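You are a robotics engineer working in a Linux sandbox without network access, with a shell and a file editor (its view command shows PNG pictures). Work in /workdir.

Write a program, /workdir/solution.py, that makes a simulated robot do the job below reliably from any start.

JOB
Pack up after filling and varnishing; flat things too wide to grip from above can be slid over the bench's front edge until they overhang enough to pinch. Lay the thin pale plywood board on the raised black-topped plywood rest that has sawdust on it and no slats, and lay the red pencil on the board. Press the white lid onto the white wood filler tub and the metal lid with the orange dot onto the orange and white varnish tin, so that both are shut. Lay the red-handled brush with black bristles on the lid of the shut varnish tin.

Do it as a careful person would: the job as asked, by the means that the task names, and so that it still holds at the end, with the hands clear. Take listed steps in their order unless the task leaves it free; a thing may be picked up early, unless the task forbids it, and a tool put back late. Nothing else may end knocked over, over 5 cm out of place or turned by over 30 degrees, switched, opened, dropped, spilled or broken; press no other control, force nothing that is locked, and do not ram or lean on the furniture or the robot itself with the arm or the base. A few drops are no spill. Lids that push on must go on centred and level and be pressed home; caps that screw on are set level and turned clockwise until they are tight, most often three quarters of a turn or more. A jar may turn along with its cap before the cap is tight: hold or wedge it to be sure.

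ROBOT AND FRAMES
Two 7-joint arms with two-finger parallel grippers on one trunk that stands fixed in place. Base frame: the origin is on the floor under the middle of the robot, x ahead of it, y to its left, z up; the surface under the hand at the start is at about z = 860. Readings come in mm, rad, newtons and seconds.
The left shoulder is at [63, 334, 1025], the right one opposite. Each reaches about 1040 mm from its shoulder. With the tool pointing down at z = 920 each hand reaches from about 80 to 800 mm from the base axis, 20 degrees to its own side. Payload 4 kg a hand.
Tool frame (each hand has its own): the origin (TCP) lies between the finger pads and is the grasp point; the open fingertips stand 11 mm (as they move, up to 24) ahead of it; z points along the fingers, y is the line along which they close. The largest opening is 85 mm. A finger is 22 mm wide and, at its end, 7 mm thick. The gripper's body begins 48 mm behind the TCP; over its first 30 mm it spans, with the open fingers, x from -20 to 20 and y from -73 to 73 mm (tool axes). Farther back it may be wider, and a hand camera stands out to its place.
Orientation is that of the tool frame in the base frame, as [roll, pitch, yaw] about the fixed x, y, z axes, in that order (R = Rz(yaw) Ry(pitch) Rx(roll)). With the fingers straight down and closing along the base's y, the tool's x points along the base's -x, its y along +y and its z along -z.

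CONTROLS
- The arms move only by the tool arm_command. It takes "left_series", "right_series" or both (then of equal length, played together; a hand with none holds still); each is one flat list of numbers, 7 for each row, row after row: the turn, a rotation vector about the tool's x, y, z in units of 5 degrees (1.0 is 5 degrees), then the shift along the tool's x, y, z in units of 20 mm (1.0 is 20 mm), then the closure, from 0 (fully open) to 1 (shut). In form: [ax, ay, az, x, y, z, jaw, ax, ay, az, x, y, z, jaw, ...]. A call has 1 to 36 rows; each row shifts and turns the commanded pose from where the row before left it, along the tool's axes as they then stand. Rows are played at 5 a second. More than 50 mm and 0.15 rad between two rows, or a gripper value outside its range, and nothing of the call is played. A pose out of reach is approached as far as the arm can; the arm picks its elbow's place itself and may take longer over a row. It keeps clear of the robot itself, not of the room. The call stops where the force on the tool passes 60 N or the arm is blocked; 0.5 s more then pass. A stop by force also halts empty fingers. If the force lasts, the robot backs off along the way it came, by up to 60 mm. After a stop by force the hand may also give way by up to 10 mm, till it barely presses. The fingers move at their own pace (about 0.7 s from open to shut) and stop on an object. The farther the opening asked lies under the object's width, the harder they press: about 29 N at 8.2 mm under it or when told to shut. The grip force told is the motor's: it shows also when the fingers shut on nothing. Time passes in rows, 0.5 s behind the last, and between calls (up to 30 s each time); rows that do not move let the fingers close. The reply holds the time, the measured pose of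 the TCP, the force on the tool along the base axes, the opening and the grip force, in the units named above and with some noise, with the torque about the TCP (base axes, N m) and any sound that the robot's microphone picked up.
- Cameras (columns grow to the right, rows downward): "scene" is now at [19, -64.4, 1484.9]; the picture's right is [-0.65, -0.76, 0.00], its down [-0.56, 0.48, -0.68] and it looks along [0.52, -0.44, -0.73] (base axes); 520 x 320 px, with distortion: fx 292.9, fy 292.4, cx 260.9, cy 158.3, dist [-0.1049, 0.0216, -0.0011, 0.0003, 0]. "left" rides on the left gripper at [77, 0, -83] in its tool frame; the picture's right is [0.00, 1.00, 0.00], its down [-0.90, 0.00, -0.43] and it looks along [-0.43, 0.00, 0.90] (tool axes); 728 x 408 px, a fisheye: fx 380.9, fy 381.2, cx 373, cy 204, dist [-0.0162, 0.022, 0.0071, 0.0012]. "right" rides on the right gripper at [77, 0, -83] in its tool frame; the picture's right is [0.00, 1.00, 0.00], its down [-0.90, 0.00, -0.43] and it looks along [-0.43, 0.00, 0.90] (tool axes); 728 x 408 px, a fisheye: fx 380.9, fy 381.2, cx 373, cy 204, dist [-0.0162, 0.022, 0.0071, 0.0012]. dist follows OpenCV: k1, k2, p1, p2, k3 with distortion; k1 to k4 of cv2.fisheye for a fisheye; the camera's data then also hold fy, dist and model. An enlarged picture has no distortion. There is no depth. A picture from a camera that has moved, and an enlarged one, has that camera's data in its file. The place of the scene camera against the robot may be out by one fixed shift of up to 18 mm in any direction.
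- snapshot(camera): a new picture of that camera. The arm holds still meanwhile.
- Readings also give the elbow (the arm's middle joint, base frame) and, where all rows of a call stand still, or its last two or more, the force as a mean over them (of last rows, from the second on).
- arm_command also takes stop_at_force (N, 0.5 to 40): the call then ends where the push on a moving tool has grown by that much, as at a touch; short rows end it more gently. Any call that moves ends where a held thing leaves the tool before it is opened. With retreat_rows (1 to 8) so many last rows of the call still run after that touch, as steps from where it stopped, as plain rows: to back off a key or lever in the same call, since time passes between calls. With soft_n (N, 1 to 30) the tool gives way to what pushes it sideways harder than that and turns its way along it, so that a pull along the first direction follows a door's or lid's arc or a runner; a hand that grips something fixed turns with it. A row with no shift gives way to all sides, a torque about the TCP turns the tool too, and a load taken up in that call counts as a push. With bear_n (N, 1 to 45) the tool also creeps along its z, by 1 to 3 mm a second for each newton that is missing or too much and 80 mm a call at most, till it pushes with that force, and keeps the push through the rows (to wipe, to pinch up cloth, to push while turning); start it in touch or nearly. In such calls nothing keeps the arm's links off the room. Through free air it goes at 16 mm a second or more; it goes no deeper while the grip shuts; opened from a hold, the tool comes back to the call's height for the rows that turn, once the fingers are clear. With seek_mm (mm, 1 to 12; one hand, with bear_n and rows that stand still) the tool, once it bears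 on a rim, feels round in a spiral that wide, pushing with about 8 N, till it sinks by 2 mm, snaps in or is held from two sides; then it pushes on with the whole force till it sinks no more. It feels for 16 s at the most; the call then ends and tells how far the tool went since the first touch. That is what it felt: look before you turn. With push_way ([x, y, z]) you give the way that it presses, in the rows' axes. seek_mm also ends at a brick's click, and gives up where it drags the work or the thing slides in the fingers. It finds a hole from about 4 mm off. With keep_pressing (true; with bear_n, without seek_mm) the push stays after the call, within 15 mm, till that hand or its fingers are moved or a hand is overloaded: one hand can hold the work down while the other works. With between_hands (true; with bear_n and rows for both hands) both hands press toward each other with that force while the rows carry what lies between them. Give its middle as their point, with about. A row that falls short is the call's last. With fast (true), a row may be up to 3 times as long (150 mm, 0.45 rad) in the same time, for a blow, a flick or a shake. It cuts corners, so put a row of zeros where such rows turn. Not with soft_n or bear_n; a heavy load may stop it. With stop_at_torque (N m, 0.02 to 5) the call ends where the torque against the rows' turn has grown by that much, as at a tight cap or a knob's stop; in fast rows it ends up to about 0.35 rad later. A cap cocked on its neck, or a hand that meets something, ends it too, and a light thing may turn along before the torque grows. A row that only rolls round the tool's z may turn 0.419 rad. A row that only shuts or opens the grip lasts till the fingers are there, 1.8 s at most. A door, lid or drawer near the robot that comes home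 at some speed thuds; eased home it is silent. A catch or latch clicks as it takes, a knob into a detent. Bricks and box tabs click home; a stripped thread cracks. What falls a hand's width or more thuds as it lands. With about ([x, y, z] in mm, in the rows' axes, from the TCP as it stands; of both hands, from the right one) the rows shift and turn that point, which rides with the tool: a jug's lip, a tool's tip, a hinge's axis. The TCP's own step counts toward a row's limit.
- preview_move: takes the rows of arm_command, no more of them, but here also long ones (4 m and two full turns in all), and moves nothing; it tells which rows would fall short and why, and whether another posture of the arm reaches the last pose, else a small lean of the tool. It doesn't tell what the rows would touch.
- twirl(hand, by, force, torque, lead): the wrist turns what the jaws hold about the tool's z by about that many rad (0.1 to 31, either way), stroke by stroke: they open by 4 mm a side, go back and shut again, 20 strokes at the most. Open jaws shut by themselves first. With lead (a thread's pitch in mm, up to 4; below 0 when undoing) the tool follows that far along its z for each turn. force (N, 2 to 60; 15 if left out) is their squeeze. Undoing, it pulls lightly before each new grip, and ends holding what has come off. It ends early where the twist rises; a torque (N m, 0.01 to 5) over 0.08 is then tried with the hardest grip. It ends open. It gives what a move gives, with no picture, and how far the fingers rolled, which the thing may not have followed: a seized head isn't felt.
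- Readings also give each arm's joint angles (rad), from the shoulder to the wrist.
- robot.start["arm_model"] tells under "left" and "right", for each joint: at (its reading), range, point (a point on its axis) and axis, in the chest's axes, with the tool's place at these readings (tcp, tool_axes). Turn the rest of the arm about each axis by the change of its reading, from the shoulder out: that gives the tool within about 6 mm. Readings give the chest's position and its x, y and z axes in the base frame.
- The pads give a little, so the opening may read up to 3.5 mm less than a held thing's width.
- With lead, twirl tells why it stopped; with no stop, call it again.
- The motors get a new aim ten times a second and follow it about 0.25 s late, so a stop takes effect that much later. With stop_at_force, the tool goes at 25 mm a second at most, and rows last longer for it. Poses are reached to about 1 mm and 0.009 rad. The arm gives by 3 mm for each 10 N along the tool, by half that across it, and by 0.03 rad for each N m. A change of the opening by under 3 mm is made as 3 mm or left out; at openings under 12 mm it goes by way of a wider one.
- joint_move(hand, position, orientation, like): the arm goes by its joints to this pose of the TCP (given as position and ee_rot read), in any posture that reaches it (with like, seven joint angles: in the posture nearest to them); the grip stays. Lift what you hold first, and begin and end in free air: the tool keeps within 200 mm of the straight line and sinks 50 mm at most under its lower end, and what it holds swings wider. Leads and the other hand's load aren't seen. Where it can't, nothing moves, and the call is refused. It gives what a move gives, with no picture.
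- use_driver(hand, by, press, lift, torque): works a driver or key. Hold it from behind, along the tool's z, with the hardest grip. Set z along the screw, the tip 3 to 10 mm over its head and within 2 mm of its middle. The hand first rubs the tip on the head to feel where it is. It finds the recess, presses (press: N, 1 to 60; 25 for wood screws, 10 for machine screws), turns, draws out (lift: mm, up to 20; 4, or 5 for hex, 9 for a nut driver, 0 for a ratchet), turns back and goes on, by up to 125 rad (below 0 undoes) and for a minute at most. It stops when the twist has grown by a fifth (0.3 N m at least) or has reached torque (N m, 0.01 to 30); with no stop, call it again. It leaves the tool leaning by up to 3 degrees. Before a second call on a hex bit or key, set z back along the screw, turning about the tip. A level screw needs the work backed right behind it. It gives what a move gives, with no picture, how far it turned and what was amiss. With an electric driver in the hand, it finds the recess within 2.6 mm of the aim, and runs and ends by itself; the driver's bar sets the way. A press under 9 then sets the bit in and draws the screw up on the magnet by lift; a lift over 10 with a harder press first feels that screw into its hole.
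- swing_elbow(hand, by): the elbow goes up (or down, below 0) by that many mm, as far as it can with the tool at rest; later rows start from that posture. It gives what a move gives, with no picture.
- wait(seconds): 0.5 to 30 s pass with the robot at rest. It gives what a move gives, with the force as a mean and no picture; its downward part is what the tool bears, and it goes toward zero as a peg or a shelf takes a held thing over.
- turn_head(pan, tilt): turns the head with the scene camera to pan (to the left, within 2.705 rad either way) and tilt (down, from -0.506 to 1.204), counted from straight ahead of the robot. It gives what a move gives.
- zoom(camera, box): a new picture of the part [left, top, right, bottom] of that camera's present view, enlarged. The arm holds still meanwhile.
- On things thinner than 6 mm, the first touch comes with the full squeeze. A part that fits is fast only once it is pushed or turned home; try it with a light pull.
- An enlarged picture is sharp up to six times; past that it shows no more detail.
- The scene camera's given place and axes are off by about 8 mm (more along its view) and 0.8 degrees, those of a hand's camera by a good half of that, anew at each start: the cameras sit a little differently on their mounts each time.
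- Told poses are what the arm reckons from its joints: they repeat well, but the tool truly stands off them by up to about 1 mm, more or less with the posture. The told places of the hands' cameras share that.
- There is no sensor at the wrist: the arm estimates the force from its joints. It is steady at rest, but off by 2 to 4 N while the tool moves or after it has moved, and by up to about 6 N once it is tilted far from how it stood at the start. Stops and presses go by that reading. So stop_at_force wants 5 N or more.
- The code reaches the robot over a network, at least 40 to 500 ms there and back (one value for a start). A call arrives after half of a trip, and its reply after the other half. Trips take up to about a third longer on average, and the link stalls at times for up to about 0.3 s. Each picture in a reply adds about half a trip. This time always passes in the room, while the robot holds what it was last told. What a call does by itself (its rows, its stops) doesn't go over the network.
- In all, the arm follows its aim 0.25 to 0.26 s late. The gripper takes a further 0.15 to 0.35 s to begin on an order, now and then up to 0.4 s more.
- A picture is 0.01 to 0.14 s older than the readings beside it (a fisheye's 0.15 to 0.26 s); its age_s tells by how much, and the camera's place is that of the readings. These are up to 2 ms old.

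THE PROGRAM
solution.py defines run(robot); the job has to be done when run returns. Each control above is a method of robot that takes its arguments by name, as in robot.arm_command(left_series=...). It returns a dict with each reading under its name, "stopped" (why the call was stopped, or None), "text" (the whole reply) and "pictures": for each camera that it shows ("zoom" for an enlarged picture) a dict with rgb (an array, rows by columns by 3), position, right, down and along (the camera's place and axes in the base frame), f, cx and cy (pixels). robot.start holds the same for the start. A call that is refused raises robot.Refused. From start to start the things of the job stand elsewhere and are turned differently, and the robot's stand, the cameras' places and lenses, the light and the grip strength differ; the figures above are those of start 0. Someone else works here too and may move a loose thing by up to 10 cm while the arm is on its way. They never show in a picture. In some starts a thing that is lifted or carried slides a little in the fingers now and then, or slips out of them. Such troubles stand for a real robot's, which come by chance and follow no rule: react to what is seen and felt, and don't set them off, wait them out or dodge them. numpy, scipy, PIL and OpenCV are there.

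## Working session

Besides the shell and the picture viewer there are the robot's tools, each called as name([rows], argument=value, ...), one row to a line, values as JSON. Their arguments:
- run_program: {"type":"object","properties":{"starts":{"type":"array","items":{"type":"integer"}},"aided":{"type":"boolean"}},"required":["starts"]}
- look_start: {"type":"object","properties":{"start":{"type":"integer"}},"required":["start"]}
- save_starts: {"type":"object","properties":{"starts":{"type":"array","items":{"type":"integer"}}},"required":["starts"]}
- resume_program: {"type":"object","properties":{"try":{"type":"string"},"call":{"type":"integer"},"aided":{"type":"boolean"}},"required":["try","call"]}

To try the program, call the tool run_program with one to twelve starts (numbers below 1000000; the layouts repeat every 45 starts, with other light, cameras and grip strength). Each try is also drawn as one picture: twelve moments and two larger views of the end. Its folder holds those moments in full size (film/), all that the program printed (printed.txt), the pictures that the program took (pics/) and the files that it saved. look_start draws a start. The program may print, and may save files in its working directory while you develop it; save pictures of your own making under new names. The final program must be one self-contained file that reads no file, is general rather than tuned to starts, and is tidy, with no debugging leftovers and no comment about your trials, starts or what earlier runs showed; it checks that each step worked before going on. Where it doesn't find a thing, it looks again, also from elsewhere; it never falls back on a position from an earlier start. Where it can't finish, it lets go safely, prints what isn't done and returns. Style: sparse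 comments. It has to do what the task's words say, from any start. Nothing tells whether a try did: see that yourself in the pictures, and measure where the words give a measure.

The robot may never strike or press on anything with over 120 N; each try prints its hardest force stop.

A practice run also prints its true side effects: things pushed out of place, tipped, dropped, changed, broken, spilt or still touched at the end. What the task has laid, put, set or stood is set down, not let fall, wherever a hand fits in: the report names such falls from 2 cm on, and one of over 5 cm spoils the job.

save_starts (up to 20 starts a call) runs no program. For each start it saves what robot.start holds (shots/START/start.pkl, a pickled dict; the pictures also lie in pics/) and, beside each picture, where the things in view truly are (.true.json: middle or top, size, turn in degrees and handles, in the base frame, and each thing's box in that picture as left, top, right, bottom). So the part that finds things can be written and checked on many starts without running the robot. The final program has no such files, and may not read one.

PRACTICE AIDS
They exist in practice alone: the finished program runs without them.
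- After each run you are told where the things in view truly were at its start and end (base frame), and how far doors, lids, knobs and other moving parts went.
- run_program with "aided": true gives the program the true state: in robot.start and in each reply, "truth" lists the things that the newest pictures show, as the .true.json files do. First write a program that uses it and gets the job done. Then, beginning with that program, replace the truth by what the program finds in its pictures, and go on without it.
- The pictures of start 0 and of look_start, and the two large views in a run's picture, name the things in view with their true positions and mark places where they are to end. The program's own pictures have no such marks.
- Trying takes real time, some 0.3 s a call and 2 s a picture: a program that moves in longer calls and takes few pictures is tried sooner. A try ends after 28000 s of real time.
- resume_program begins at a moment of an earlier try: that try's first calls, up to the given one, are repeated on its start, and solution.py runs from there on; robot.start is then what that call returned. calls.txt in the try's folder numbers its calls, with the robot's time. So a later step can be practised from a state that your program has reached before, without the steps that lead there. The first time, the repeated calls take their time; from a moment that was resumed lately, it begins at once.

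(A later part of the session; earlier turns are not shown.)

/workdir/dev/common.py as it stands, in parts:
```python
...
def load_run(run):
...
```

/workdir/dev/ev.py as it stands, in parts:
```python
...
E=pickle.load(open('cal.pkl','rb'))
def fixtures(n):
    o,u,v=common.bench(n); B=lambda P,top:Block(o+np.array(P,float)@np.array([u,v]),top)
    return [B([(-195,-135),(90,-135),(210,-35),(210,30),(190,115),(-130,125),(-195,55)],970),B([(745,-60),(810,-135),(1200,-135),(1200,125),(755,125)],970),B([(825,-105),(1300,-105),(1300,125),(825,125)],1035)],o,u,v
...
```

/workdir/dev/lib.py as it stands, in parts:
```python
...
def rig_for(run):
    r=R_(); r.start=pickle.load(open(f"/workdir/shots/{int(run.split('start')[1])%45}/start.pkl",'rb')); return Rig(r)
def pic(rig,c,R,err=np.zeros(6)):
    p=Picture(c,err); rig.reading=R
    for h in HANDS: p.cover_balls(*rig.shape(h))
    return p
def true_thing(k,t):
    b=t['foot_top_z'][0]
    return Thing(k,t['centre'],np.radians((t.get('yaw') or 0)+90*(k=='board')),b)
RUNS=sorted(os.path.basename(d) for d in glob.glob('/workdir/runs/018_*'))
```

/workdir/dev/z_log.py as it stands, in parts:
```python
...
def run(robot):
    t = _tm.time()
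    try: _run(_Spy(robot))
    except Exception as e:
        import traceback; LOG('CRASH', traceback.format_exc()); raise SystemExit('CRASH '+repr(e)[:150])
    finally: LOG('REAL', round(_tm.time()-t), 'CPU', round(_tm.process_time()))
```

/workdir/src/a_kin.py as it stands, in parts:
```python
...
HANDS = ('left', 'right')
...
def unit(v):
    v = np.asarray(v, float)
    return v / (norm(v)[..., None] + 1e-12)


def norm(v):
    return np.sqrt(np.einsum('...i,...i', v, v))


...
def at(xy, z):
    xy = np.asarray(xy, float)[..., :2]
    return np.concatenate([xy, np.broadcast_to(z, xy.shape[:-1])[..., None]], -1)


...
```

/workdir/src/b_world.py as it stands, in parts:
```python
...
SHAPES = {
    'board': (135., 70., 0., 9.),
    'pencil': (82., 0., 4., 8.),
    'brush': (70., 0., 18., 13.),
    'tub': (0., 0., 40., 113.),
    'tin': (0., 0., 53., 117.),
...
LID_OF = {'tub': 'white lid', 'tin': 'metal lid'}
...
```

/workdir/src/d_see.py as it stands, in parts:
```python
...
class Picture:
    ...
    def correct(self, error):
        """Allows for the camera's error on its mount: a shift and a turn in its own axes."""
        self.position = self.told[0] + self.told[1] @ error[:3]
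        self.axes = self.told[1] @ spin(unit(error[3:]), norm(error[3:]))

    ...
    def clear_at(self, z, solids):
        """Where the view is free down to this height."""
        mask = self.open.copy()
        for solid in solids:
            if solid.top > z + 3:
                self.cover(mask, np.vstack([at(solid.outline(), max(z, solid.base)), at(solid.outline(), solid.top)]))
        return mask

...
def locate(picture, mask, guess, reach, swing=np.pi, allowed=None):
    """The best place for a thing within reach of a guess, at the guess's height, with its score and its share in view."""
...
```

```bash
cd /workdir/dev && for f in lib.py common.py cal.py ev.py view.py z_log.py fake.py build_truth.sh show.sh mont.py; do echo "#### $f"; cat $f; done; ls ../runs | tail -30; du -sh ../runs
```

```text
#### lib.py
import sys,os,pickle,time,glob
os.environ['OMP_NUM_THREADS']='1'; os.environ['OPENBLAS_NUM_THREADS']='1'
sys.path.insert(0,'/workdir/dev'); import common
for f in ('a_kin','b_world','c_rig','d_see'): exec(compile(open(f'/workdir/src/{f}.py').read(),f,'exec'))
np.set_printoptions(precision=1,suppress=True,linewidth=200); cv2.setNumThreads(1)
class R_: pass
def rig_for(run):
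    r=R_(); r.start=pickle.load(open(f"/workdir/shots/{int(run.split('start')[1])%45}/start.pkl",'rb')); return Rig(r)
def pic(rig,c,R,err=np.zeros(6)):
    p=Picture(c,err); rig.reading=R
    for h in HANDS: p.cover_balls(*rig.shape(h))
    return p
def true_thing(k,t):
    b=t['foot_top_z'][0]
    return Thing(k,t['centre'],np.radians((t.get('yaw') or 0)+90*(k=='board')),b)
RUNS=sorted(os.path.basename(d) for d in glob.glob('/workdir/runs/018_*'))
#### common.py
import json,pickle,numpy as np,cv2
def load_pic(base):
    c=json.load(open(base+'.json'))
    for k in ['position','right','down','along','dist']:
        if k in c: c[k]=np.array(c[k],float)
    c['rgb']=cv2.imread(base+'.png')[:,:,::-1].copy()
    return c
def truth(s):
    T={}
    for c in ['scene','left','right']:
        for t in json.load(open(f'/workdir/shots/{s}/pics/000_{c}.true.json'))['things']: T[t['name']]=t
    return T
def bench(s):
    T=truth(s); a=np.radians(T['left plywood rest']['yaw'])
    return np.array(T['left plywood rest']['top'][:2]),np.array([np.cos(a),np.sin(a)]),np.array([-np.sin(a),np.cos(a)])
def project(c,P):
    d=P-c['position']; x=d@c['right']; y=d@c['down']; z=d@c['along']
    m=c.get('model')
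    if m=='fisheye':
        r=np.hypot(x,y)+1e-9; th=np.arctan2(r,z); k=c['dist']; t2=th*th
        td=th*(1+t2*(k[0]+t2*(k[1]+t2*(k[2]+t2*k[3])))); a=x/r*td; b=y/r*td
    else:
        ok=z>1; z=np.maximum(z,1); a=x/z;b=y/z
        if m=='radial':
            k=c['dist']; r2=a*a+b*b; g=1+r2*(k[0]+r2*(k[1]+r2*k[4]))
            a,b=a*g+2*k[2]*a*b+k[3]*(r2+2*a*a),b*g+k[2]*(r2+2*b*b)+2*k[3]*a*b
        a=np.where(ok,a,1e3)
    return np.stack([c['f']*a+c['cx'],c.get('fy',c['f'])*b+c['cy']],-1)
def ortho(c,B,z,u0,u1,v0,v1,res):
    o,u,v=B
    U,V=np.meshgrid(np.arange(u0,u1,res),np.arange(v1,v0,-res))
    P=np.dstack([o[0]+U*u[0]+V*v[0],o[1]+U*u[1]+V*v[1],np.full(U.shape,z)])
    q=project(c,P).astype(np.float32)
    return cv2.remap(c['rgb'],q[...,0],q[...,1],cv2.INTER_LINEAR)
import glob
NAMES={'plywood shim':'board','wood filler tub':'tub','wood varnish tin':'tin','glue brush':'brush','lid':'metal lid','pencil':'pencil','filler tub lid':'white lid'}
def load_data(f):
    c,T,R,stack=pickle.load(open(f[:-4]+'.pkl','rb'))
    c=dict(c); c['rgb']=cv2.imread(f[:-4]+'.png')[:,:,::-1].copy()
    for k in ['position','right','down','along','dist']:
        if k in c: c[k]=np.array(c[k],float)
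    return c,{NAMES.get(t['name'],t['name']):t for t in T or []},R,stack
def load_run(run):
    acc={}; out=[]
    n=int(run.split('start')[1])%45
    for k,t in truth(n).items(): acc[NAMES.get(k,k)]=t
    if 'white lid' not in acc:
        o,u,v=bench(n); acc['white lid']={'centre':[*(o+430*u-50*v),865],'yaw':0,'foot_top_z':[860,870],'tilt':0}
    for f in sorted(glob.glob(f'/workdir/runs/{run}/data/*.png')):
        c,T,R,st=load_data(f); acc={**acc,**T}; out.append((f.split('/')[-1][:-4],c,acc,set(T),R,st))
    return out
#### cal.py
from lib import *
E={}
for run in RUNS:
    rig=rig_for(run); D=common.load_run(run)
    for h in HANDS:
        P=[pic(rig,c,R) for f,c,T,s,R,st in D if f.endswith(h) and st[0].startswith('survey')]
        t=time.time(); e=E[run,h]=mount_error(P); t=time.time()-t
        Q=[pic(rig,c,R) for f,c,T,s,R,st in D if f.endswith(h) and (st[0].startswith('survey') or st[-1].startswith('find'))][:12]
        e2=E[run,h,'all']=mount_error(Q)
        print(run,h[0],len(P),e[:3],np.degrees(e[3:]).round(2).tolist(),f'{t:.1f}s |',len(Q),(e2-e)[:3],np.degrees((e2-e)[3:]).round(2).tolist())
pickle.dump(E,open('/workdir/dev/cal.pkl','wb'))
p=P[0]; q=[pic(rig,c,R) for f,c,T,s,R,st in D if st[-1].startswith('has_moved')][0]
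cv2.imwrite('/tmp/m.png',np.hstack([np.where(x.open[...,None]>0,x.rgb,x.rgb//2+np.uint8([0,110,0])) for x in (p,q)])[:,:,::-1])
#### ev.py
# accuracy and scores of locate on saved pictures
from lib import *
from multiprocessing import Pool
E=pickle.load(open('cal.pkl','rb'))
def fixtures(n):
    o,u,v=common.bench(n); B=lambda P,top:Block(o+np.array(P,float)@np.array([u,v]),top)
    return [B([(-195,-135),(90,-135),(210,-35),(210,30),(190,115),(-130,125),(-195,55)],970),B([(745,-60),(810,-135),(1200,-135),(1200,125),(755,125)],970),B([(825,-105),(1300,-105),(1300,125),(825,125)],1035)],o,u,v
def one(run):
    rig=rig_for(run); F,o,u,v=fixtures(int(run.split('start')[1])%45); out=[]
    for f,c,T,seen,R,st in common.load_run(run):
        h=f[4:]
        if h not in HANDS: continue
        th={k:true_thing(k,T[k]) for k in SHAPES}; w=st[-1].replace('<','').split(); ctx=w[0]
        kinds=list(SHAPES) if ctx=='survey' else [k for k in SHAPES if k in st[-1]]
        if ctx in('has_moved','support_shift'): ctx=ctx[:3]+'/'+st[-2].split()[0][:6]
        p=pic(rig,c,R,E[run,h])
        for k in kinds:
            t=th[k]
            if (T[k]['tilt'] and k!='pencil') or t.base<850: continue
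            lidded=k in LID_OF and th[LID_OF[k]].base>900
            if lidded and ctx=='find': continue
            mask=p.clear_at(t.top,F+[x for q,x in th.items() if q!=k and x.base>850]); t0=time.process_time()
            s,sh,g=locate(p,mask,t.moved(t.xy+[1.3,-1.7]),14,0.1); fs=0; t1=time.process_time()
            if ctx in('survey','find') and WIDE:
                ok=lambda xy:(norm(xy-t.xy)>(25 if not t.long else 75))&((xy-o)@v<390)&((xy-o)@v>-140)&((xy-o)@u>-190)&((xy-o)@u<950)&(distance(at(xy,t.top),F)>0)
                fs,_,fg=locate(p,mask,t,400,np.pi,ok)
                if norm(fg.xy-t.xy)<6: fs=0
            d=g.xy-t.xy
            out.append((ctx,k+('^' if t.base>900 else ''),s,sh,abs(d@t.across) if k=='pencil' else norm(d),np.degrees(abs(g.yaw-t.yaw)),fs,run[4:]+'/'+f,time.process_time()-t1))
    return out
WIDE='w' in sys.argv
if __name__=='__main__':
    A=sum(Pool(2).map(one,RUNS),[]); pickle.dump(A,open('ev.pkl','wb'))
    for key in sorted({a[:2] for a in A}):
        B=[a for a in A if a[:2]==key]; C=[a for a in B if a[3]>(.7 if key[0]=='survey' else .3)]
        if not C: print(key,len(B),'never in view'); continue
        X=np.array([a[2:7]+(a[8],) for a in C])
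        print(f"{key[0]:11}{key[1]:11} n{len(C)}/{len(B)} share {X[:,1].min():.2f} score {X[:,0].min():.2f} {np.percentile(X[:,0],10):.2f} {np.median(X[:,0]):.2f} err {np.median(X[:,2]):.1f} {np.percentile(X[:,2],90):.1f} {X[:,2].max():.1f} yaw {X[:,3].max():.1f} false {np.median(X[:,4]):.2f} {X[:,4].max():.2f} t{X[:,5].mean():.1f} {C[X[:,0].argmin()][7]}")
#### view.py
# view.py run/pic:kind ...  -> /tmp/m.png with true outline (green) and found (red)
from ev import *
tiles=[]
for a in sys.argv[1:]:
    rf,k=a.split(':'); k=k.replace('_',' '); run,name=rf.split('/'); run=run if run[0]=='0' else '018_'+run
    rig=rig_for(run); F=fixtures(int(run.split('start')[1])%45)[0]
    f,c,T,seen,R,st=[d for d in common.load_run(run) if d[0].startswith(name)][0]
    th={q:true_thing(q,T[q]) for q in SHAPES}; t=th[k]; p=pic(rig,c,R,E.get((run,f[4:]),np.zeros(6)))
    mask=p.clear_at(t.top,F+[x for q,x in th.items() if q!=k and x.base>850]); s,sh,g=locate(p,mask,t,14,.1)
    im=np.where(mask[...,None]>0,p.rgb,p.rgb//2+np.uint8([0,60,0])).copy()
    for x,col in ((t,(0,200,0)),(g,(255,0,0))):
        for q in p.pixels(at(x.outline(),x.top)): cv2.circle(im,tuple(np.int32(q)),2,col,-1)
    cv2.putText(im,f'{a} {s:.2f} z{t.base:.0f}',(3,20),0,.7,(0,0,255),2); tiles.append(cv2.resize(im,(510,286),interpolation=cv2.INTER_AREA))
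tiles+=[0*tiles[0]]*(-len(tiles)%3)
cv2.imwrite('/tmp/m.png',np.vstack([np.hstack(tiles[i:i+3]) for i in range(0,len(tiles),3)])[:,:,::-1])
#### z_log.py


# ---- development logging ----
import pickle as _pk, time as _tm, os as _os
np.set_printoptions(precision=1, suppress=True, linewidth=200)
_log = open('out.txt', 'w', buffering=1)
_N = {'plywood shim':'board','wood filler tub':'tub','wood varnish tin':'tin','glue brush':'brush','lid':'metal lid','pencil':'pencil','filler tub lid':'white lid'}
def LOG(*a): print(*a, file=_log)
def _fmt(x):
    if isinstance(x, Thing): return f'<{x.kind} {x.xy[0]:.1f} {x.xy[1]:.1f} {np.degrees(x.yaw):.0f} z{x.base:.0f}>'
    if isinstance(x, (list, tuple)) and len(x) < 4: return '['+' '.join(map(_fmt, x))+']'
    if isinstance(x, Option): return f'({x.hand} cost {x.cost:.2f} z{x.poses[0][1][:,2]} q{getattr(x, "posture", None)})'
    if isinstance(x, (float, np.floating)): return f'{x:.1f}'
    if isinstance(x, (str, bool, np.bool_, int, type(None))) or (isinstance(x, np.ndarray) and x.size < 8): return str(x)
    return '.'
class _Spy:
    def __init__(s, robot):
        s.r = robot; s.start = robot.start; s.Refused = robot.Refused; s.n = 0; s.last = {}; s.reading = robot.start
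        _os.makedirs('data', exist_ok=True)
    def __getattr__(s, name):
        def call(**kw):
            try: r = getattr(s.r, name)(**kw)
            except s.Refused as e:
                LOG('    REFUSED', name, kw.get('hand'), np.array(kw.get('like', 0)), 'from', np.array(s.reading.get(str(kw.get('hand'))+'_joint angles', 0)), str(e)[:200]); raise
            s.n += 1
            if 'clock' in r: s.reading = r
            if name == 'preview_move':
                if 'every row' not in r['text']: LOG('   ', s.n, 'PREVIEW', r['text'][:200])
            elif name == 'arm_command' or (name == 'joint_move' and (r['stopped'] or np.abs(np.subtract(kw['like'], r[kw['hand']+'_joint angles'])).max() > 0.3)):
                h = kw.get('hand') or ('left' if 'left_series' in kw else 'right')
                LOG('   ', s.n, f"{r['clock']:.0f}s", name[0], h[0], np.array(r[h+'_position']), 'F', np.array(r[h+'_contact_force']), 'w', r[h+'_gripper_width'], ' '.join(f'{k[:4]}={v}' for k, v in kw.items() if k in ('bear_n', 'stop_at_force')), (r['stopped'] or '').split(':')[-1][:32], 'HEARD '+str(r['heard']) if 'heard' in r else '', 'OUT OF REACH' if 'out of reach' in r['text'] else '', f"LIKE {np.array(kw['like'])} {np.array(r[h+'_joint angles'])}" if 'like' in kw else '')
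            elif 'heard' in r: LOG('   ', s.n, name, 'HEARD', r['heard'])
            for c, p in r.get('pictures', {}).items():
                cv2.imwrite(f'data/{s.n:03d}_{c}.png', p['rgb'][:, :, ::-1])
                _pk.dump(({k: v for k, v in p.items() if k != 'rgb'}, r.get('truth'), {k: v for k, v in s.reading.items() if k.startswith(('left', 'right'))}, list(_stack)), open(f'data/{s.n:03d}_{c}.pkl', 'wb'))
                LOG('   ', s.n, 'PIC', c)
            for t in r.get('truth') or []:
                if t['name'] in _N:
                    v = (*t['centre'], t.get('yaw'), t.get('tilt'))
                    if s.last.get(t['name']) != v:
                        s.last[t['name']] = v; LOG('        TRUE', _N[t['name']], *[int(a) if a is not None else a for a in v])
            return r
        return call
_stack = []
def _trace(cls, name):
    f = getattr(cls, name, None)
    if f is None: return
    def g(self, *a, **k):
        LOG('>'*(len(_stack)+1), name, *map(_fmt, a)); _stack.append(name+' '+' '.join(map(_fmt, a))); t = _tm.process_time()
        try:
            r = f(self, *a, **k)
        except Trouble as e:
            LOG('!'*len(_stack), name, type(e).__name__, str(e)[:90]); raise
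        finally:
            _stack.pop()
        if r is not None: LOG('<'*(len(_stack)+1), name, _fmt(r), f'cpu{_tm.process_time()-t:.1f}')
        return r
    setattr(cls, name, g)
for _n in 'survey calibrate overview find search has_moved in_hand support_shift drag relocate let_go refresh pick_and_lay slide_to_edge pinch_and_set centre_lid press_lid lay_board lay_pencil shut lay_brush begin recover put_down lid_and_pot'.split(): _trace(Job, _n)
_run = run
def run(robot):
    t = _tm.time()
    try: _run(_Spy(robot))
    except Exception as e:
        import traceback; LOG('CRASH', traceback.format_exc()); raise SystemExit('CRASH '+repr(e)[:150])
    finally: LOG('REAL', round(_tm.time()-t), 'CPU', round(_tm.process_time()))
#### fake.py
# offline kinematic run of the planner: python dev/fake.py starts...
import sys,pickle,time,os
os.environ['OMP_NUM_THREADS']='1'; os.environ['OPENBLAS_NUM_THREADS']='1'
sys.path.insert(0,'/workdir/dev'); import common
exec(''.join(open('/workdir/'+f).read() for f in ('src/a_kin.py','src/b_world.py','src/c_rig.py','dev/e_truth.py','src/f_job.py')))
np.set_printoptions(precision=1,suppress=True,linewidth=200)
class R:
    Refused=KeyError
def _set(rig,h,q):
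    _,_,tcp,tool=rig.chain[h].forward(q); r=rig.reading=dict(rig.reading)
    r[h+'_joint angles']=q; r[h+'_position']=tcp[0]
    with warnings.catch_warnings():
        warnings.simplefilter('ignore'); r[h+'_ee_rot']=Rotation.from_matrix(tool[0]).as_euler('xyz')
def hop(s,h,q):
    _set(s,h,q); s.aim[h]=s.pose(h); ST['hops']+=1; return True
def play(s,h,poses,step=35.,turn=.11,still=0,**o):
    q=s.joints(h)[None]
    for p,rot in dense([s.aim[h]]+poses):
        for _ in range(2):
            q=s.chain[h].approach(q,p,rot)[0]
    _set(s,h,q[0]); s.reading[h+'_gripper_width']=s.opening[h]
    if poses: s.aim[h]=poses[-1]
    s.heard='snap'
def touch(s,h,by,force=5.):
    s.play(h,[shifted(s.aim[h],by-unit(by)*min(8,norm(by)/2))]); return True
Rig.hop,Rig.play,Rig.touch,Rig.reaches=hop,play,touch,lambda *a:True
Job.close_on=lambda s,plan,a,b:setattr(s,'carrying',plan)
Lookout.picture=lambda s,c:None
_b=Lookout.begin
def begin(s,options):
    who=sys._getframe(1).f_code.co_name; h0=ST['hops']
    try: p=_b(s,options)
    except OutOfReach: ST['log'].append(who[:5].upper()+'!'); raise
    if who!='look_at' or p.cost>1: ST['log'].append(f"{who[:4]}:{p.hand[0]}{p.cost:.1f}"+(f"/{np.degrees(np.arccos(-p.poses[0][1][2,2])):.0f}" if who[:4] in('pick','pres','drag') else f"/{np.degrees(wrap(bearing(p.poses[0][1][:,2])-s.edge.yaw)):.0f}" if who[:4]=='reac' else '')+(f'w{p.width}' if who[:4]=='pick' else ''))
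    if who[:4]=='reac':
        pts=s.rig.chain[p.hand].forward(p.posture)[0][0]; ST['log'][-1]+=f"e{pts[3,0]/100:.0f}"
    if V: print(ST['log'][-1] if who!='look_at' else 'look '+p.hand,p.posture,ST['hops']-h0)
    return p
Lookout.begin=begin
def attempt(s,step):
    try: step()
    except Trouble as e: return e
Job.attempt=attempt
if os.environ.get('LOGGED'):
    os.chdir('/tmp'); exec(open('/workdir/dev/z_log.py').read()); run=_run
V=len(sys.argv)==2
for n in map(int,sys.argv[1:]):
    ST={'hops':0,'log':[]}; r=R(); r.start=pickle.load(open(f'/workdir/shots/{n}/start.pkl','rb')); T=common.truth(n)
    if 'filler tub lid' not in T:
        o,u,v=common.bench(n); T['filler tub lid']={'name':'filler tub lid','centre':o+430*u-50*v,'yaw':0,'foot_top_z':[860,870]}
    r.start['truth']=list(T.values()); t=time.process_time()
    run(r); print(n,f"{time.process_time()-t:.0f}s h{ST['hops']}",' '.join(x for x in ST['log'][:30] if V or not (x[:4] in('drag','pres','cent') and float(x[6:9])<0.8)),flush=True)
#### build_truth.sh
cd /workdir; cat src/a_kin.py src/b_world.py src/c_rig.py dev/e_truth.py src/f_job.py dev/z_log.py > solution.py
#### show.sh
# show.sh rundir from-pattern lines
grep -v "begin \. \|PIC\|has_moved.*<\|has_moved False\|support_shift\|^>* find\|w 8[45]\.[0-9] *$" /workdir/runs/$1/out.txt | awk "/$2/{f=1} f" | sed 's/the force on the tool changed b/TOUCH/; s/  */ /g' | cut -c1-150 | head -$3
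#### mont.py
import cv2,sys,numpy as np
# mont.py out cols scale files...
out,cols,sc=sys.argv[1],int(sys.argv[2]),float(sys.argv[3])
ims=[]
for f in sys.argv[4:]:
    im=cv2.imread(f)
    im=cv2.resize(im,None,fx=sc,fy=sc,interpolation=cv2.INTER_AREA if sc<1 else cv2.INTER_CUBIC)
    p=f.split('/')
    cv2.putText(im,(p[1][-9:]+' ' if len(p)>2 else '')+p[-1][:-4],(3,12),0,0.42,(0,255,255),1)
    ims.append(im)
H=max(i.shape[0] for i in ims);W=max(i.shape[1] for i in ims)
rows=(len(ims)+cols-1)//cols
M=np.zeros((rows*H,cols*W,3),np.uint8)
for k,i in enumerate(ims): M[k//cols*H:k//cols*H+i.shape[0],k%cols*W:k%cols*W+i.shape[1]]=i
cv2.imwrite(out,M)
007_start1
008_start1
009_start1
010_start1
011_start1
012_start1
013_start2
013_start3
013_start6
014_start3
015_start3
016_start3
017_start0
017_start11
017_start16
017_start17
017_start19
017_start22
017_start37
017_start5
017_start8
018_start0
018_start11
018_start16
018_start17
018_start19
018_start22
018_start37
018_start5
018_start8
836M	../runs
```

```bash
cd /workdir && ls runs/018_start0/data/*.png | head -14; python dev/mont.py /tmp/m.png 3 0.7 $(ls runs/018_start8/data/*.png | head -12)
```

```text
runs/018_start0/data/008_scene.png
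runs/018_start0/data/009_zoom.png
runs/018_start0/data/013_left.png
runs/018_start0/data/016_left.png
runs/018_start0/data/020_left.png
runs/018_start0/data/027_right.png
runs/018_start0/data/030_right.png
runs/018_start0/data/034_right.png
runs/018_start0/data/038_right.png
runs/018_start0/data/043_right.png
runs/018_start0/data/047_right.png
runs/018_start0/data/053_right.png
runs/018_start0/data/055_right.png
runs/018_start0/data/061_right.png
```

View /tmp/m.png

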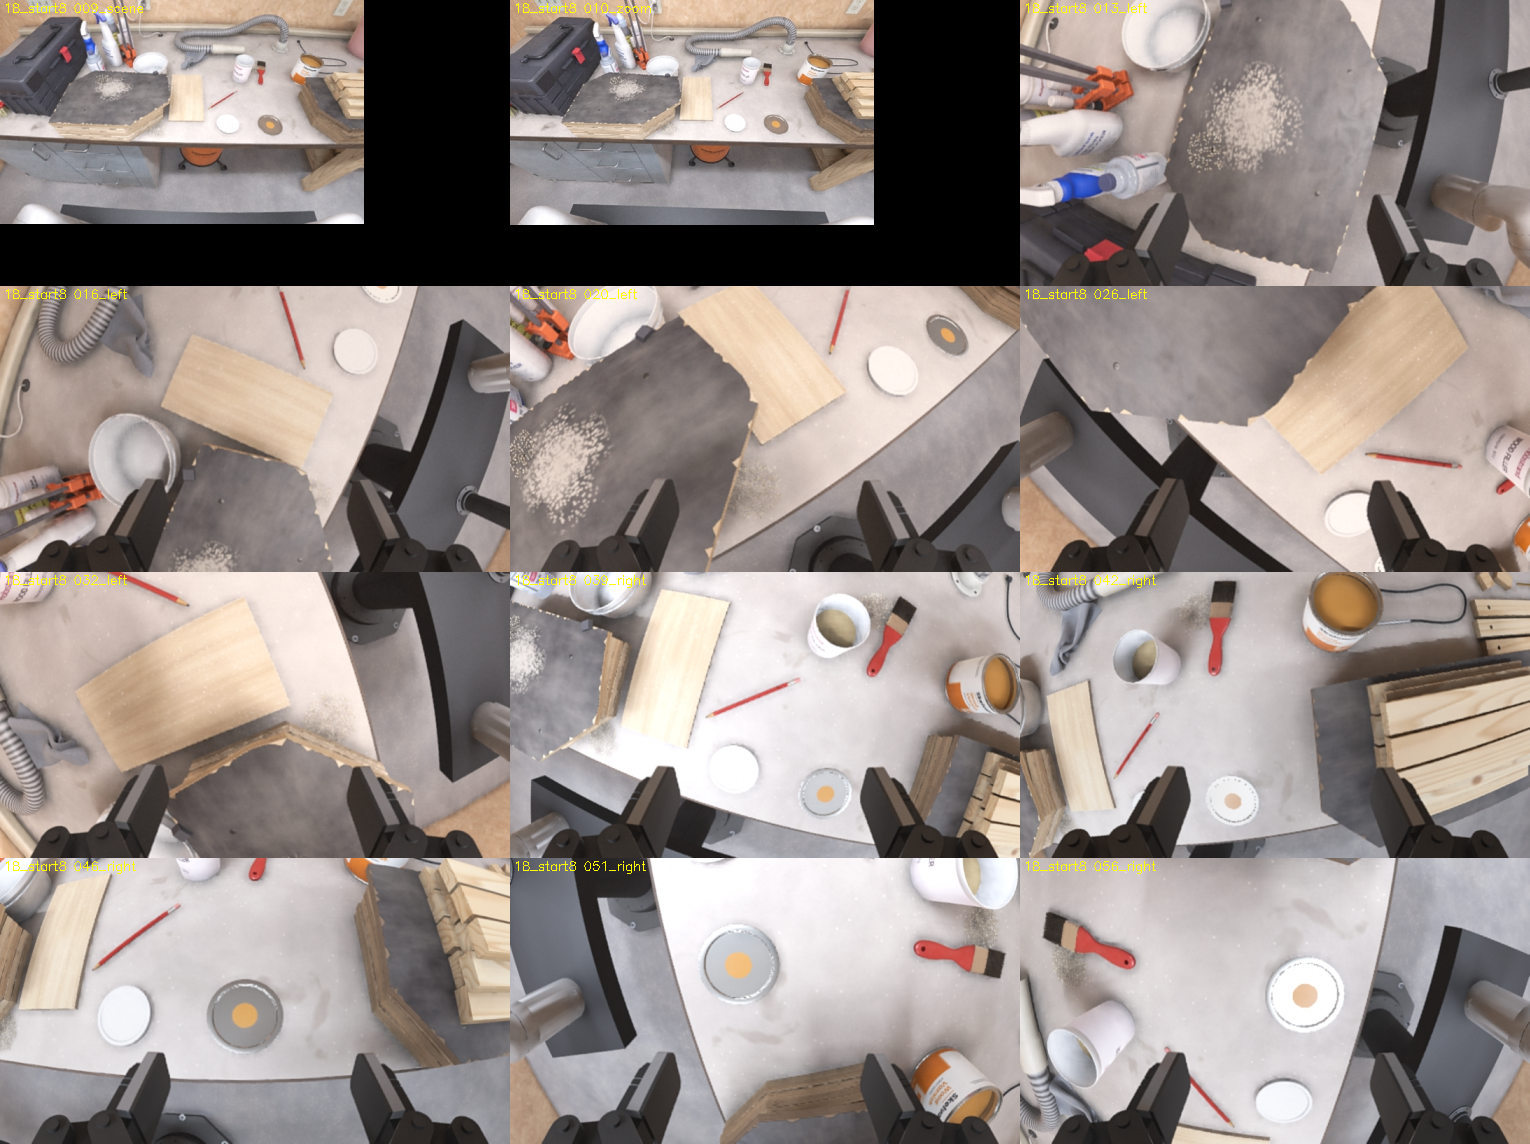

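```bash
cd /workdir && python dev/mont.py /tmp/m.png 5 0.6 $(for i in 0 1 2 3 4 5 6 7 9 10 12 13 14 15 18 20 21 23 24 25 30 33 38 41 44; do echo shots/$i/pics/000_scene.png; done)
```

```text
(no output)
```

View /tmp/m.png

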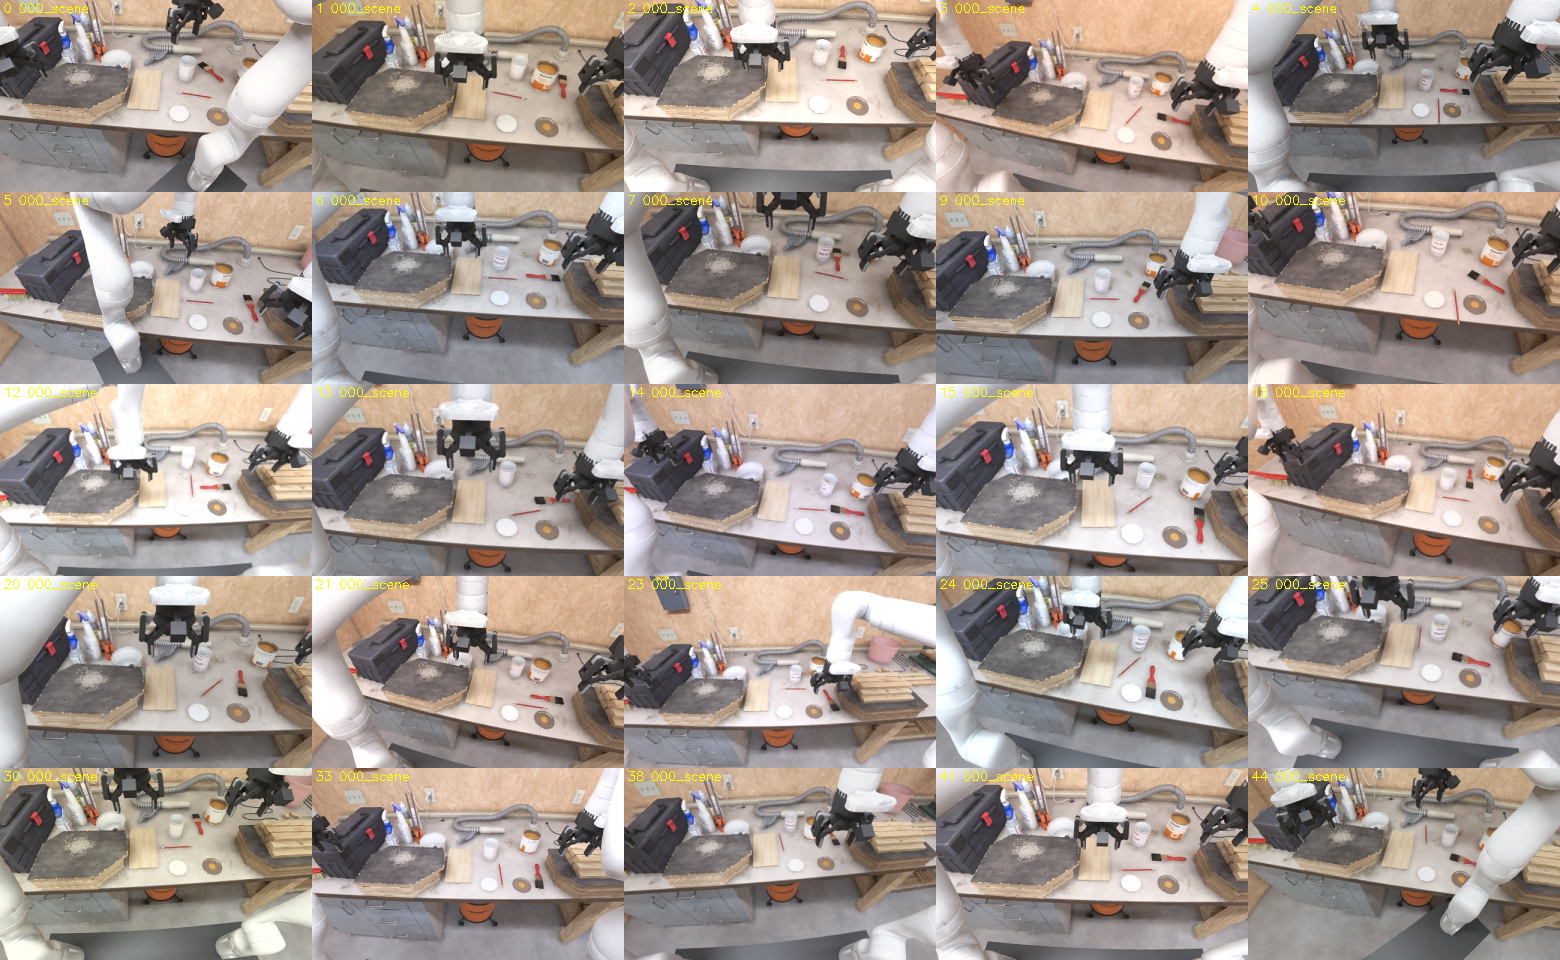

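```bash
cd /workdir/dev && cat > ref.py <<'EOF'
# reference mount errors from true positions
from ev import *
def one(run):
    rig=rig_for(run); F,o,u,v=fixtures(int(run.split('start')[1])%45); S={h:[] for h in HANDS}
    for f,c,T,seen,R,st in common.load_run(run):
        h=f[4:]
        if h not in HANDS: continue
        ctx=st[-1].split()[0]
        if ctx not in('survey','find'): continue
        th={k:true_thing(k,T[k]) for k in SHAPES}
        p=pic(rig,c,R,E[run,h,'all'])
        for k in ('tub','tin','white lid','metal lid','brush'):
            t=th[k]
            if T[k]['tilt'] or t.base<850 or k not in seen or (k in LID_OF and th[LID_OF[k]].base>900): continue
            mask=p.clear_at(t.top,F+[x for q,x in th.items() if q!=k and x.base>850])
            s,sh,g=locate(p,mask,t,16,0.1)
            if s>.5 and sh>.8: S[h].append((p,unit((at(g.xy,t.top)-p.position)@p.axes),at(t.xy,t.top),k))
    out={}
    for h in HANDS:
        def res(e):
            r=[]
            for p,s,x,k in S[h]:
                p.correct(e); d=p.axes@s; r.append((p.position+d*(x[2]-p.position[2])/d[2]-x)[:2])
            return np.concatenate(r+[e/MOUNT_PLAY*.3])
        e=least_squares(res,np.zeros(6),x_scale=MOUNT_PLAY,loss='soft_l1').x; out[run,h]=e
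        r=res(e)[:-6].reshape(-1,2)
        print(run[4:],h[0],len(S[h]),f'rms {np.sqrt((r**2).mean()):.1f}',e[:3],np.degrees(e[3:]).round(2).tolist(),'| sift',E[run,h][:3],np.degrees(E[run,h][3:]).round(2).tolist(),flush=True)
    return out
if __name__=='__main__':
    A={}
    for d in Pool(2).map(one,RUNS): A.update(d)
    pickle.dump(A,open('ref.pkl','wb'))
EOF
python ref.py
```

```text
start16 l 20 rms 0.6 [ 1.7 -2.2 -3.1] [-0.62, 0.02, -0.08] | sift [ 1.5 -0.4 -1.1] [-0.33, 0.19, 0.18]
start16 r 15 rms 1.0 [-1.1  5.7  5.7] [0.04, -0.26, -0.2] | sift [-0.8  2.6  1.7] [-0.3, -0.16, -0.25]
start0 l 5 rms 0.2 [ 2.3  2.  -4.6] [-0.04, 0.42, 0.21] | sift [ 1.1  2.3 -0.3] [-0.15, 0.22, 0.29]
start0 r 41 rms 1.0 [-1.8  0.  -4.8] [-0.08, 0.3, -0.19] | sift [ 0.8  0.8 -0.3] [0.07, -0.15, -0.07]
start17 l 14 rms 0.9 [-0.3  3.4  1. ] [0.3, 0.43, 0.17] | sift [ 1.4  2.  -3.4] [-0.0, -0.03, 0.23]
start17 r 20 rms 1.1 [-1.2 -2.9  9.3] [-0.22, -0.31, -0.38] | sift [-0.3  0.4  1.2] [0.16, -0.59, -0.13]
start11 l 11 rms 2.2 [-1.6  7.9  5.1] [0.25, -0.09, -0.48] | sift [-0.5  2.7  7.4] [-0.77, -0.26, -0.05]
start11 r 35 rms 0.9 [-4.8 -0.4 -4.1] [-0.3, -0.34, -0.07] | sift [-4.6 -0.3 -1.6] [-0.3, -0.29, -0.04]
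start19 l 17 rms 0.4 [-0.7 -1.2 -3.5] [-0.15, -0.28, 0.38] | sift [-1.8 -0.9 -3.4] [-0.14, -0.18, 0.3]
start19 r 25 rms 1.0 [-0.3  2.1 -6.5] [-0.59, -0.04, -0.01] | sift [-0.3  0.4 -2.1] [-0.73, -0.06, -0.13]
start37 l 16 rms 0.7 [ 5.   0.1 -5.4] [0.1, -0.1, -0.35] | sift [ 2.8 -0.2 -4. ] [-0.05, 0.3, -0.42]
start37 r 23 rms 1.3 [ 2.1  2.1 12.6] [-0.56, 0.88, -0.11] | sift [5.5 3.4 1.8] [-0.59, 0.3, 0.1]
start22 l 26 rms 0.9 [-0.2  4.   0.2] [-0.49, 0.19, 0.04] | sift [ 0.3  4.4 -0.3] [-0.42, 0.04, -0.02]
start22 r 11 rms 0.8 [4.  0.6 0.7] [0.07, -0.32, -0.1] | sift [ 1.3  0.5 -0.3] [0.01, 0.15, 0.16]
start5 l 10 rms 1.1 [-0.2  1.7  1.2] [-0.32, 0.0, 0.6] | sift [-2.2  4.5 -1. ] [-0.22, -0.09, 0.35]
start5 r 16 rms 0.6 [0.2 3.6 2.7] [-0.1, 0.05, 0.32] | sift [0.5 1.8 1.9] [-0.38, -0.02, 0.22]
start8 l 11 rms 0.4 [ 3.  -0.9  0.3] [-0.19, -0.47, -0.19] | sift [ 2.8 -1.9  3.3] [-0.33, -0.28, -0.26]
start8 r 25 rms 1.0 [-0.3 -1.2  2.7] [0.09, 0.35, -0.37] | sift [-0.5 -0.8 -0.7] [0.07, 0.38, -0.14]
```

```bash
cd /workdir/dev && cat > cal2.py <<'EOF'
from lib import *
REF=pickle.load(open('ref.pkl','rb'))
PLAY=np.array([3.,3.,6.,.006,.006,.006])
def matches(pictures):
    sift, matcher, found, pairs = cv2.SIFT_create(1500, contrastThreshold=0.015), cv2.BFMatcher(), [], []
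    for picture in pictures:
        marks, codes = sift.detectAndCompute(cv2.cvtColor(picture.rgb, cv2.COLOR_RGB2GRAY), cv2.erode(picture.open, np.ones((15, 15))))
        if len(marks) > 20:
            found.append((picture, picture.sights(np.array([mark.pt for mark in marks]) - 0.25), codes))
    for (one, sights, codes), (two, other_sights, other_codes) in itertools.combinations(found, 2):
        same = [a for a, b in matcher.knnMatch(codes, other_codes, 2) if a.distance < 0.8 * b.distance]
        pairs.append((one, sights[[m.queryIdx for m in same]], two, other_sights[[m.trainIdx for m in same]]))
    return pairs
def ground(p,s,z):
    d=s@p.axes.T; return (p.position+d*((z-p.position[2])/np.minimum(d[:,2],-.01))[:,None])[:,:2]
def solve(pictures,pairs,w,wp,lims):
    def misses(error, limit):
        for picture in pictures: picture.correct(error)
        out=[error/PLAY]
        for one,a,two,b in pairs:
            gap=unit(np.cross(a @ one.axes.T, b @ two.axes.T)) @ (two.position - one.position)
            out.append(w*gap/np.sqrt((1+(gap/limit)**2)*(len(gap)+20)))
            for z in (860,970):
                d=ground(one,a,z)-ground(two,b,z)
                out.append((wp*d/np.sqrt((1+(norm(d)/limit)**2)*(len(gap)+20))[:,None]).ravel())
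        return np.concatenate(out)
    e=np.zeros(6)
    for l in lims: e=least_squares(misses,e,x_scale=PLAY,args=[l]).x
    return e
def metric(d,D,W):
    P=np.array([(x,y,D) for x in(-W,0,W) for y in(-W*.6,0,W*.6)]); m=d[:3]+np.cross(d[3:],P); m=m[:,:2]-P[:,:2]/D*m[:,2:]
    return np.sqrt((m**2).sum(1).mean())
S={}
for run in RUNS:
    rig=rig_for(run); D=common.load_run(run)
    for h in HANDS:
        P=[pic(rig,c,R) for f,c,T,s,R,st in D if f.endswith(h) and st[0].startswith('survey')]; S[run,h]=P,matches(P)
print([sum(len(p[1]) for p in s[1]) for s in S.values()])
for w,wp,lims in ((0,0,(1,)),(3,0,(10,3,1)),(8,0,(10,3,1)),(0,3,(12,5,2)),(0,8,(12,5,2)),(5,5,(10,3,1)),(0,8,(10,3,1))):
    d=[solve(*S[k],w,wp,lims)-REF[k] for k in S]
    print(w,wp,lims,np.array([metric(x,260,50) for x in d]),np.array([metric(x,460,250) for x in d]),sep='\n' if 0 else ' ')
EOF
python cal2.py
```

```text
[336, 749, 816, 754, 818, 681, 881, 802, 833, 772, 830, 581, 839, 792, 759, 761, 859, 710]
0 0 (1,) [4.9 1.1 7.1 6.6 2.  6.1 2.7 3.6 2.2 5.  6.3 2.6 4.7 8.1 3.2 4.1 0.9 2.2] [ 7.3  3.   7.1  8.7  4.   7.2  4.1  6.6  4.2  8.   8.4  1.2  5.2 14.3  5.1  4.9  1.9  4.2]
3 0 (10, 3, 1) [2.5 1.  1.1 2.3 0.6 2.4 1.1 1.9 0.6 0.9 0.3 0.6 0.7 7.1 3.2 1.2 0.9 1. ] [ 4.4  2.   3.6  2.5  2.5  2.2  3.9  3.5  0.5  2.6  1.2  1.9  2.  12.8  3.7  1.   2.3  2.6]
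8 0 (10, 3, 1) [2.1 1.3 1.  0.8 0.9 1.9 1.  1.4 0.6 0.9 0.5 0.4 0.4 1.6 3.4 1.2 1.4 1. ] [3.2 1.7 4.3 1.  2.3 1.9 4.  3.  0.8 1.5 0.9 0.6 2.3 3.1 3.5 1.  2.  2.3]
0 3 (12, 5, 2) [1.7 0.9 0.5 1.6 0.5 1.1 0.9 1.1 0.7 0.8 0.4 0.9 0.4 1.3 2.8 0.9 0.9 0.2] [2.6 1.7 4.9 0.8 1.9 1.8 3.6 1.9 0.9 2.1 1.2 2.3 2.  1.2 3.  1.1 2.8 1.1]
0 8 (12, 5, 2) [1.4 0.4 0.5 1.7 0.6 1.3 0.8 1.3 0.6 0.8 0.5 1.1 0.3 1.2 3.  0.6 1.2 0.6] [2.1 1.7 5.6 0.9 2.  3.2 3.5 2.  0.8 1.8 1.1 2.6 2.1 1.2 3.2 1.1 2.2 1.1]
5 5 (10, 3, 1) [1.4 1.1 0.6 0.8 0.7 1.3 0.9 1.2 0.6 0.6 0.3 1.1 0.2 1.5 2.8 1.1 1.3 0.4] [2.2 1.5 4.9 1.4 2.1 1.9 3.7 1.8 0.8 1.8 1.1 2.6 2.  2.9 3.  0.9 2.  1.3]
0 8 (10, 3, 1) [1.3 1.  0.9 1.9 0.4 0.9 0.9 1.  0.6 0.9 0.4 1.2 0.3 1.3 2.9 0.8 1.1 0.2] [2.1 1.3 5.3 1.1 1.8 1.9 3.7 2.  0.8 2.6 1.2 2.7 2.1 1.  3.2 1.  2.5 1. ]
```

```bash
cd /workdir && cat > /tmp/sat.py <<'EOF'
import cv2,numpy as np
for c in ('scene','left','right'):
    s=[(cv2.imread(f'/workdir/shots/{n}/pics/000_{c}.png').min(2)>=250).mean() for n in range(45)]
    print(c,[(int(n),round(float(s[n]),2)) for n in np.argsort(s)[::-1][:8]])
EOF
python /tmp/sat.py
cat > solution.py <<'EOF'
import cv2, numpy as np
def run(robot):
    out=[]
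    for cam in ('scene','left','right'):
        im=robot.snapshot(camera=cam)['pictures'][cam]['rgb']
        b=cv2.blur(np.float32(im.min(2)),(91,61)); b[:40]=0;b[-40:]=0;b[:,:60]=0;b[:,-60:]=0
        y,x=np.unravel_index(b.argmax(),b.shape)
        z=robot.zoom(camera=cam,box=[int(x-60),int(y-38),int(x+60),int(y+38)])['pictures']['zoom']
        im=im.copy(); cv2.rectangle(im,(x-60,y-38),(x+60,y+38),(255,0,0),1)
        print(cam,z['rgb'].shape,{k:v for k,v in z.items() if k in('f','fy','cx','cy','model','dist')})
        out+=[cv2.resize(i,(260,150),interpolation=cv2.INTER_AREA) for i in (im,z['rgb'])]
    cv2.imwrite('zt.png',np.hstack(out)[:,:,::-1])
EOF
```

```text
scene [(12, 0.11), (27, 0.08), (11, 0.07), (23, 0.06), (21, 0.05), (43, 0.05), (22, 0.04), (2, 0.04)]
left [(22, 0.27), (24, 0.2), (26, 0.18), (12, 0.18), (29, 0.17), (27, 0.14), (35, 0.12), (42, 0.12)]
right [(42, 0.17), (31, 0.17), (27, 0.16), (34, 0.14), (16, 0.1), (32, 0.1), (36, 0.09), (13, 0.08)]
```

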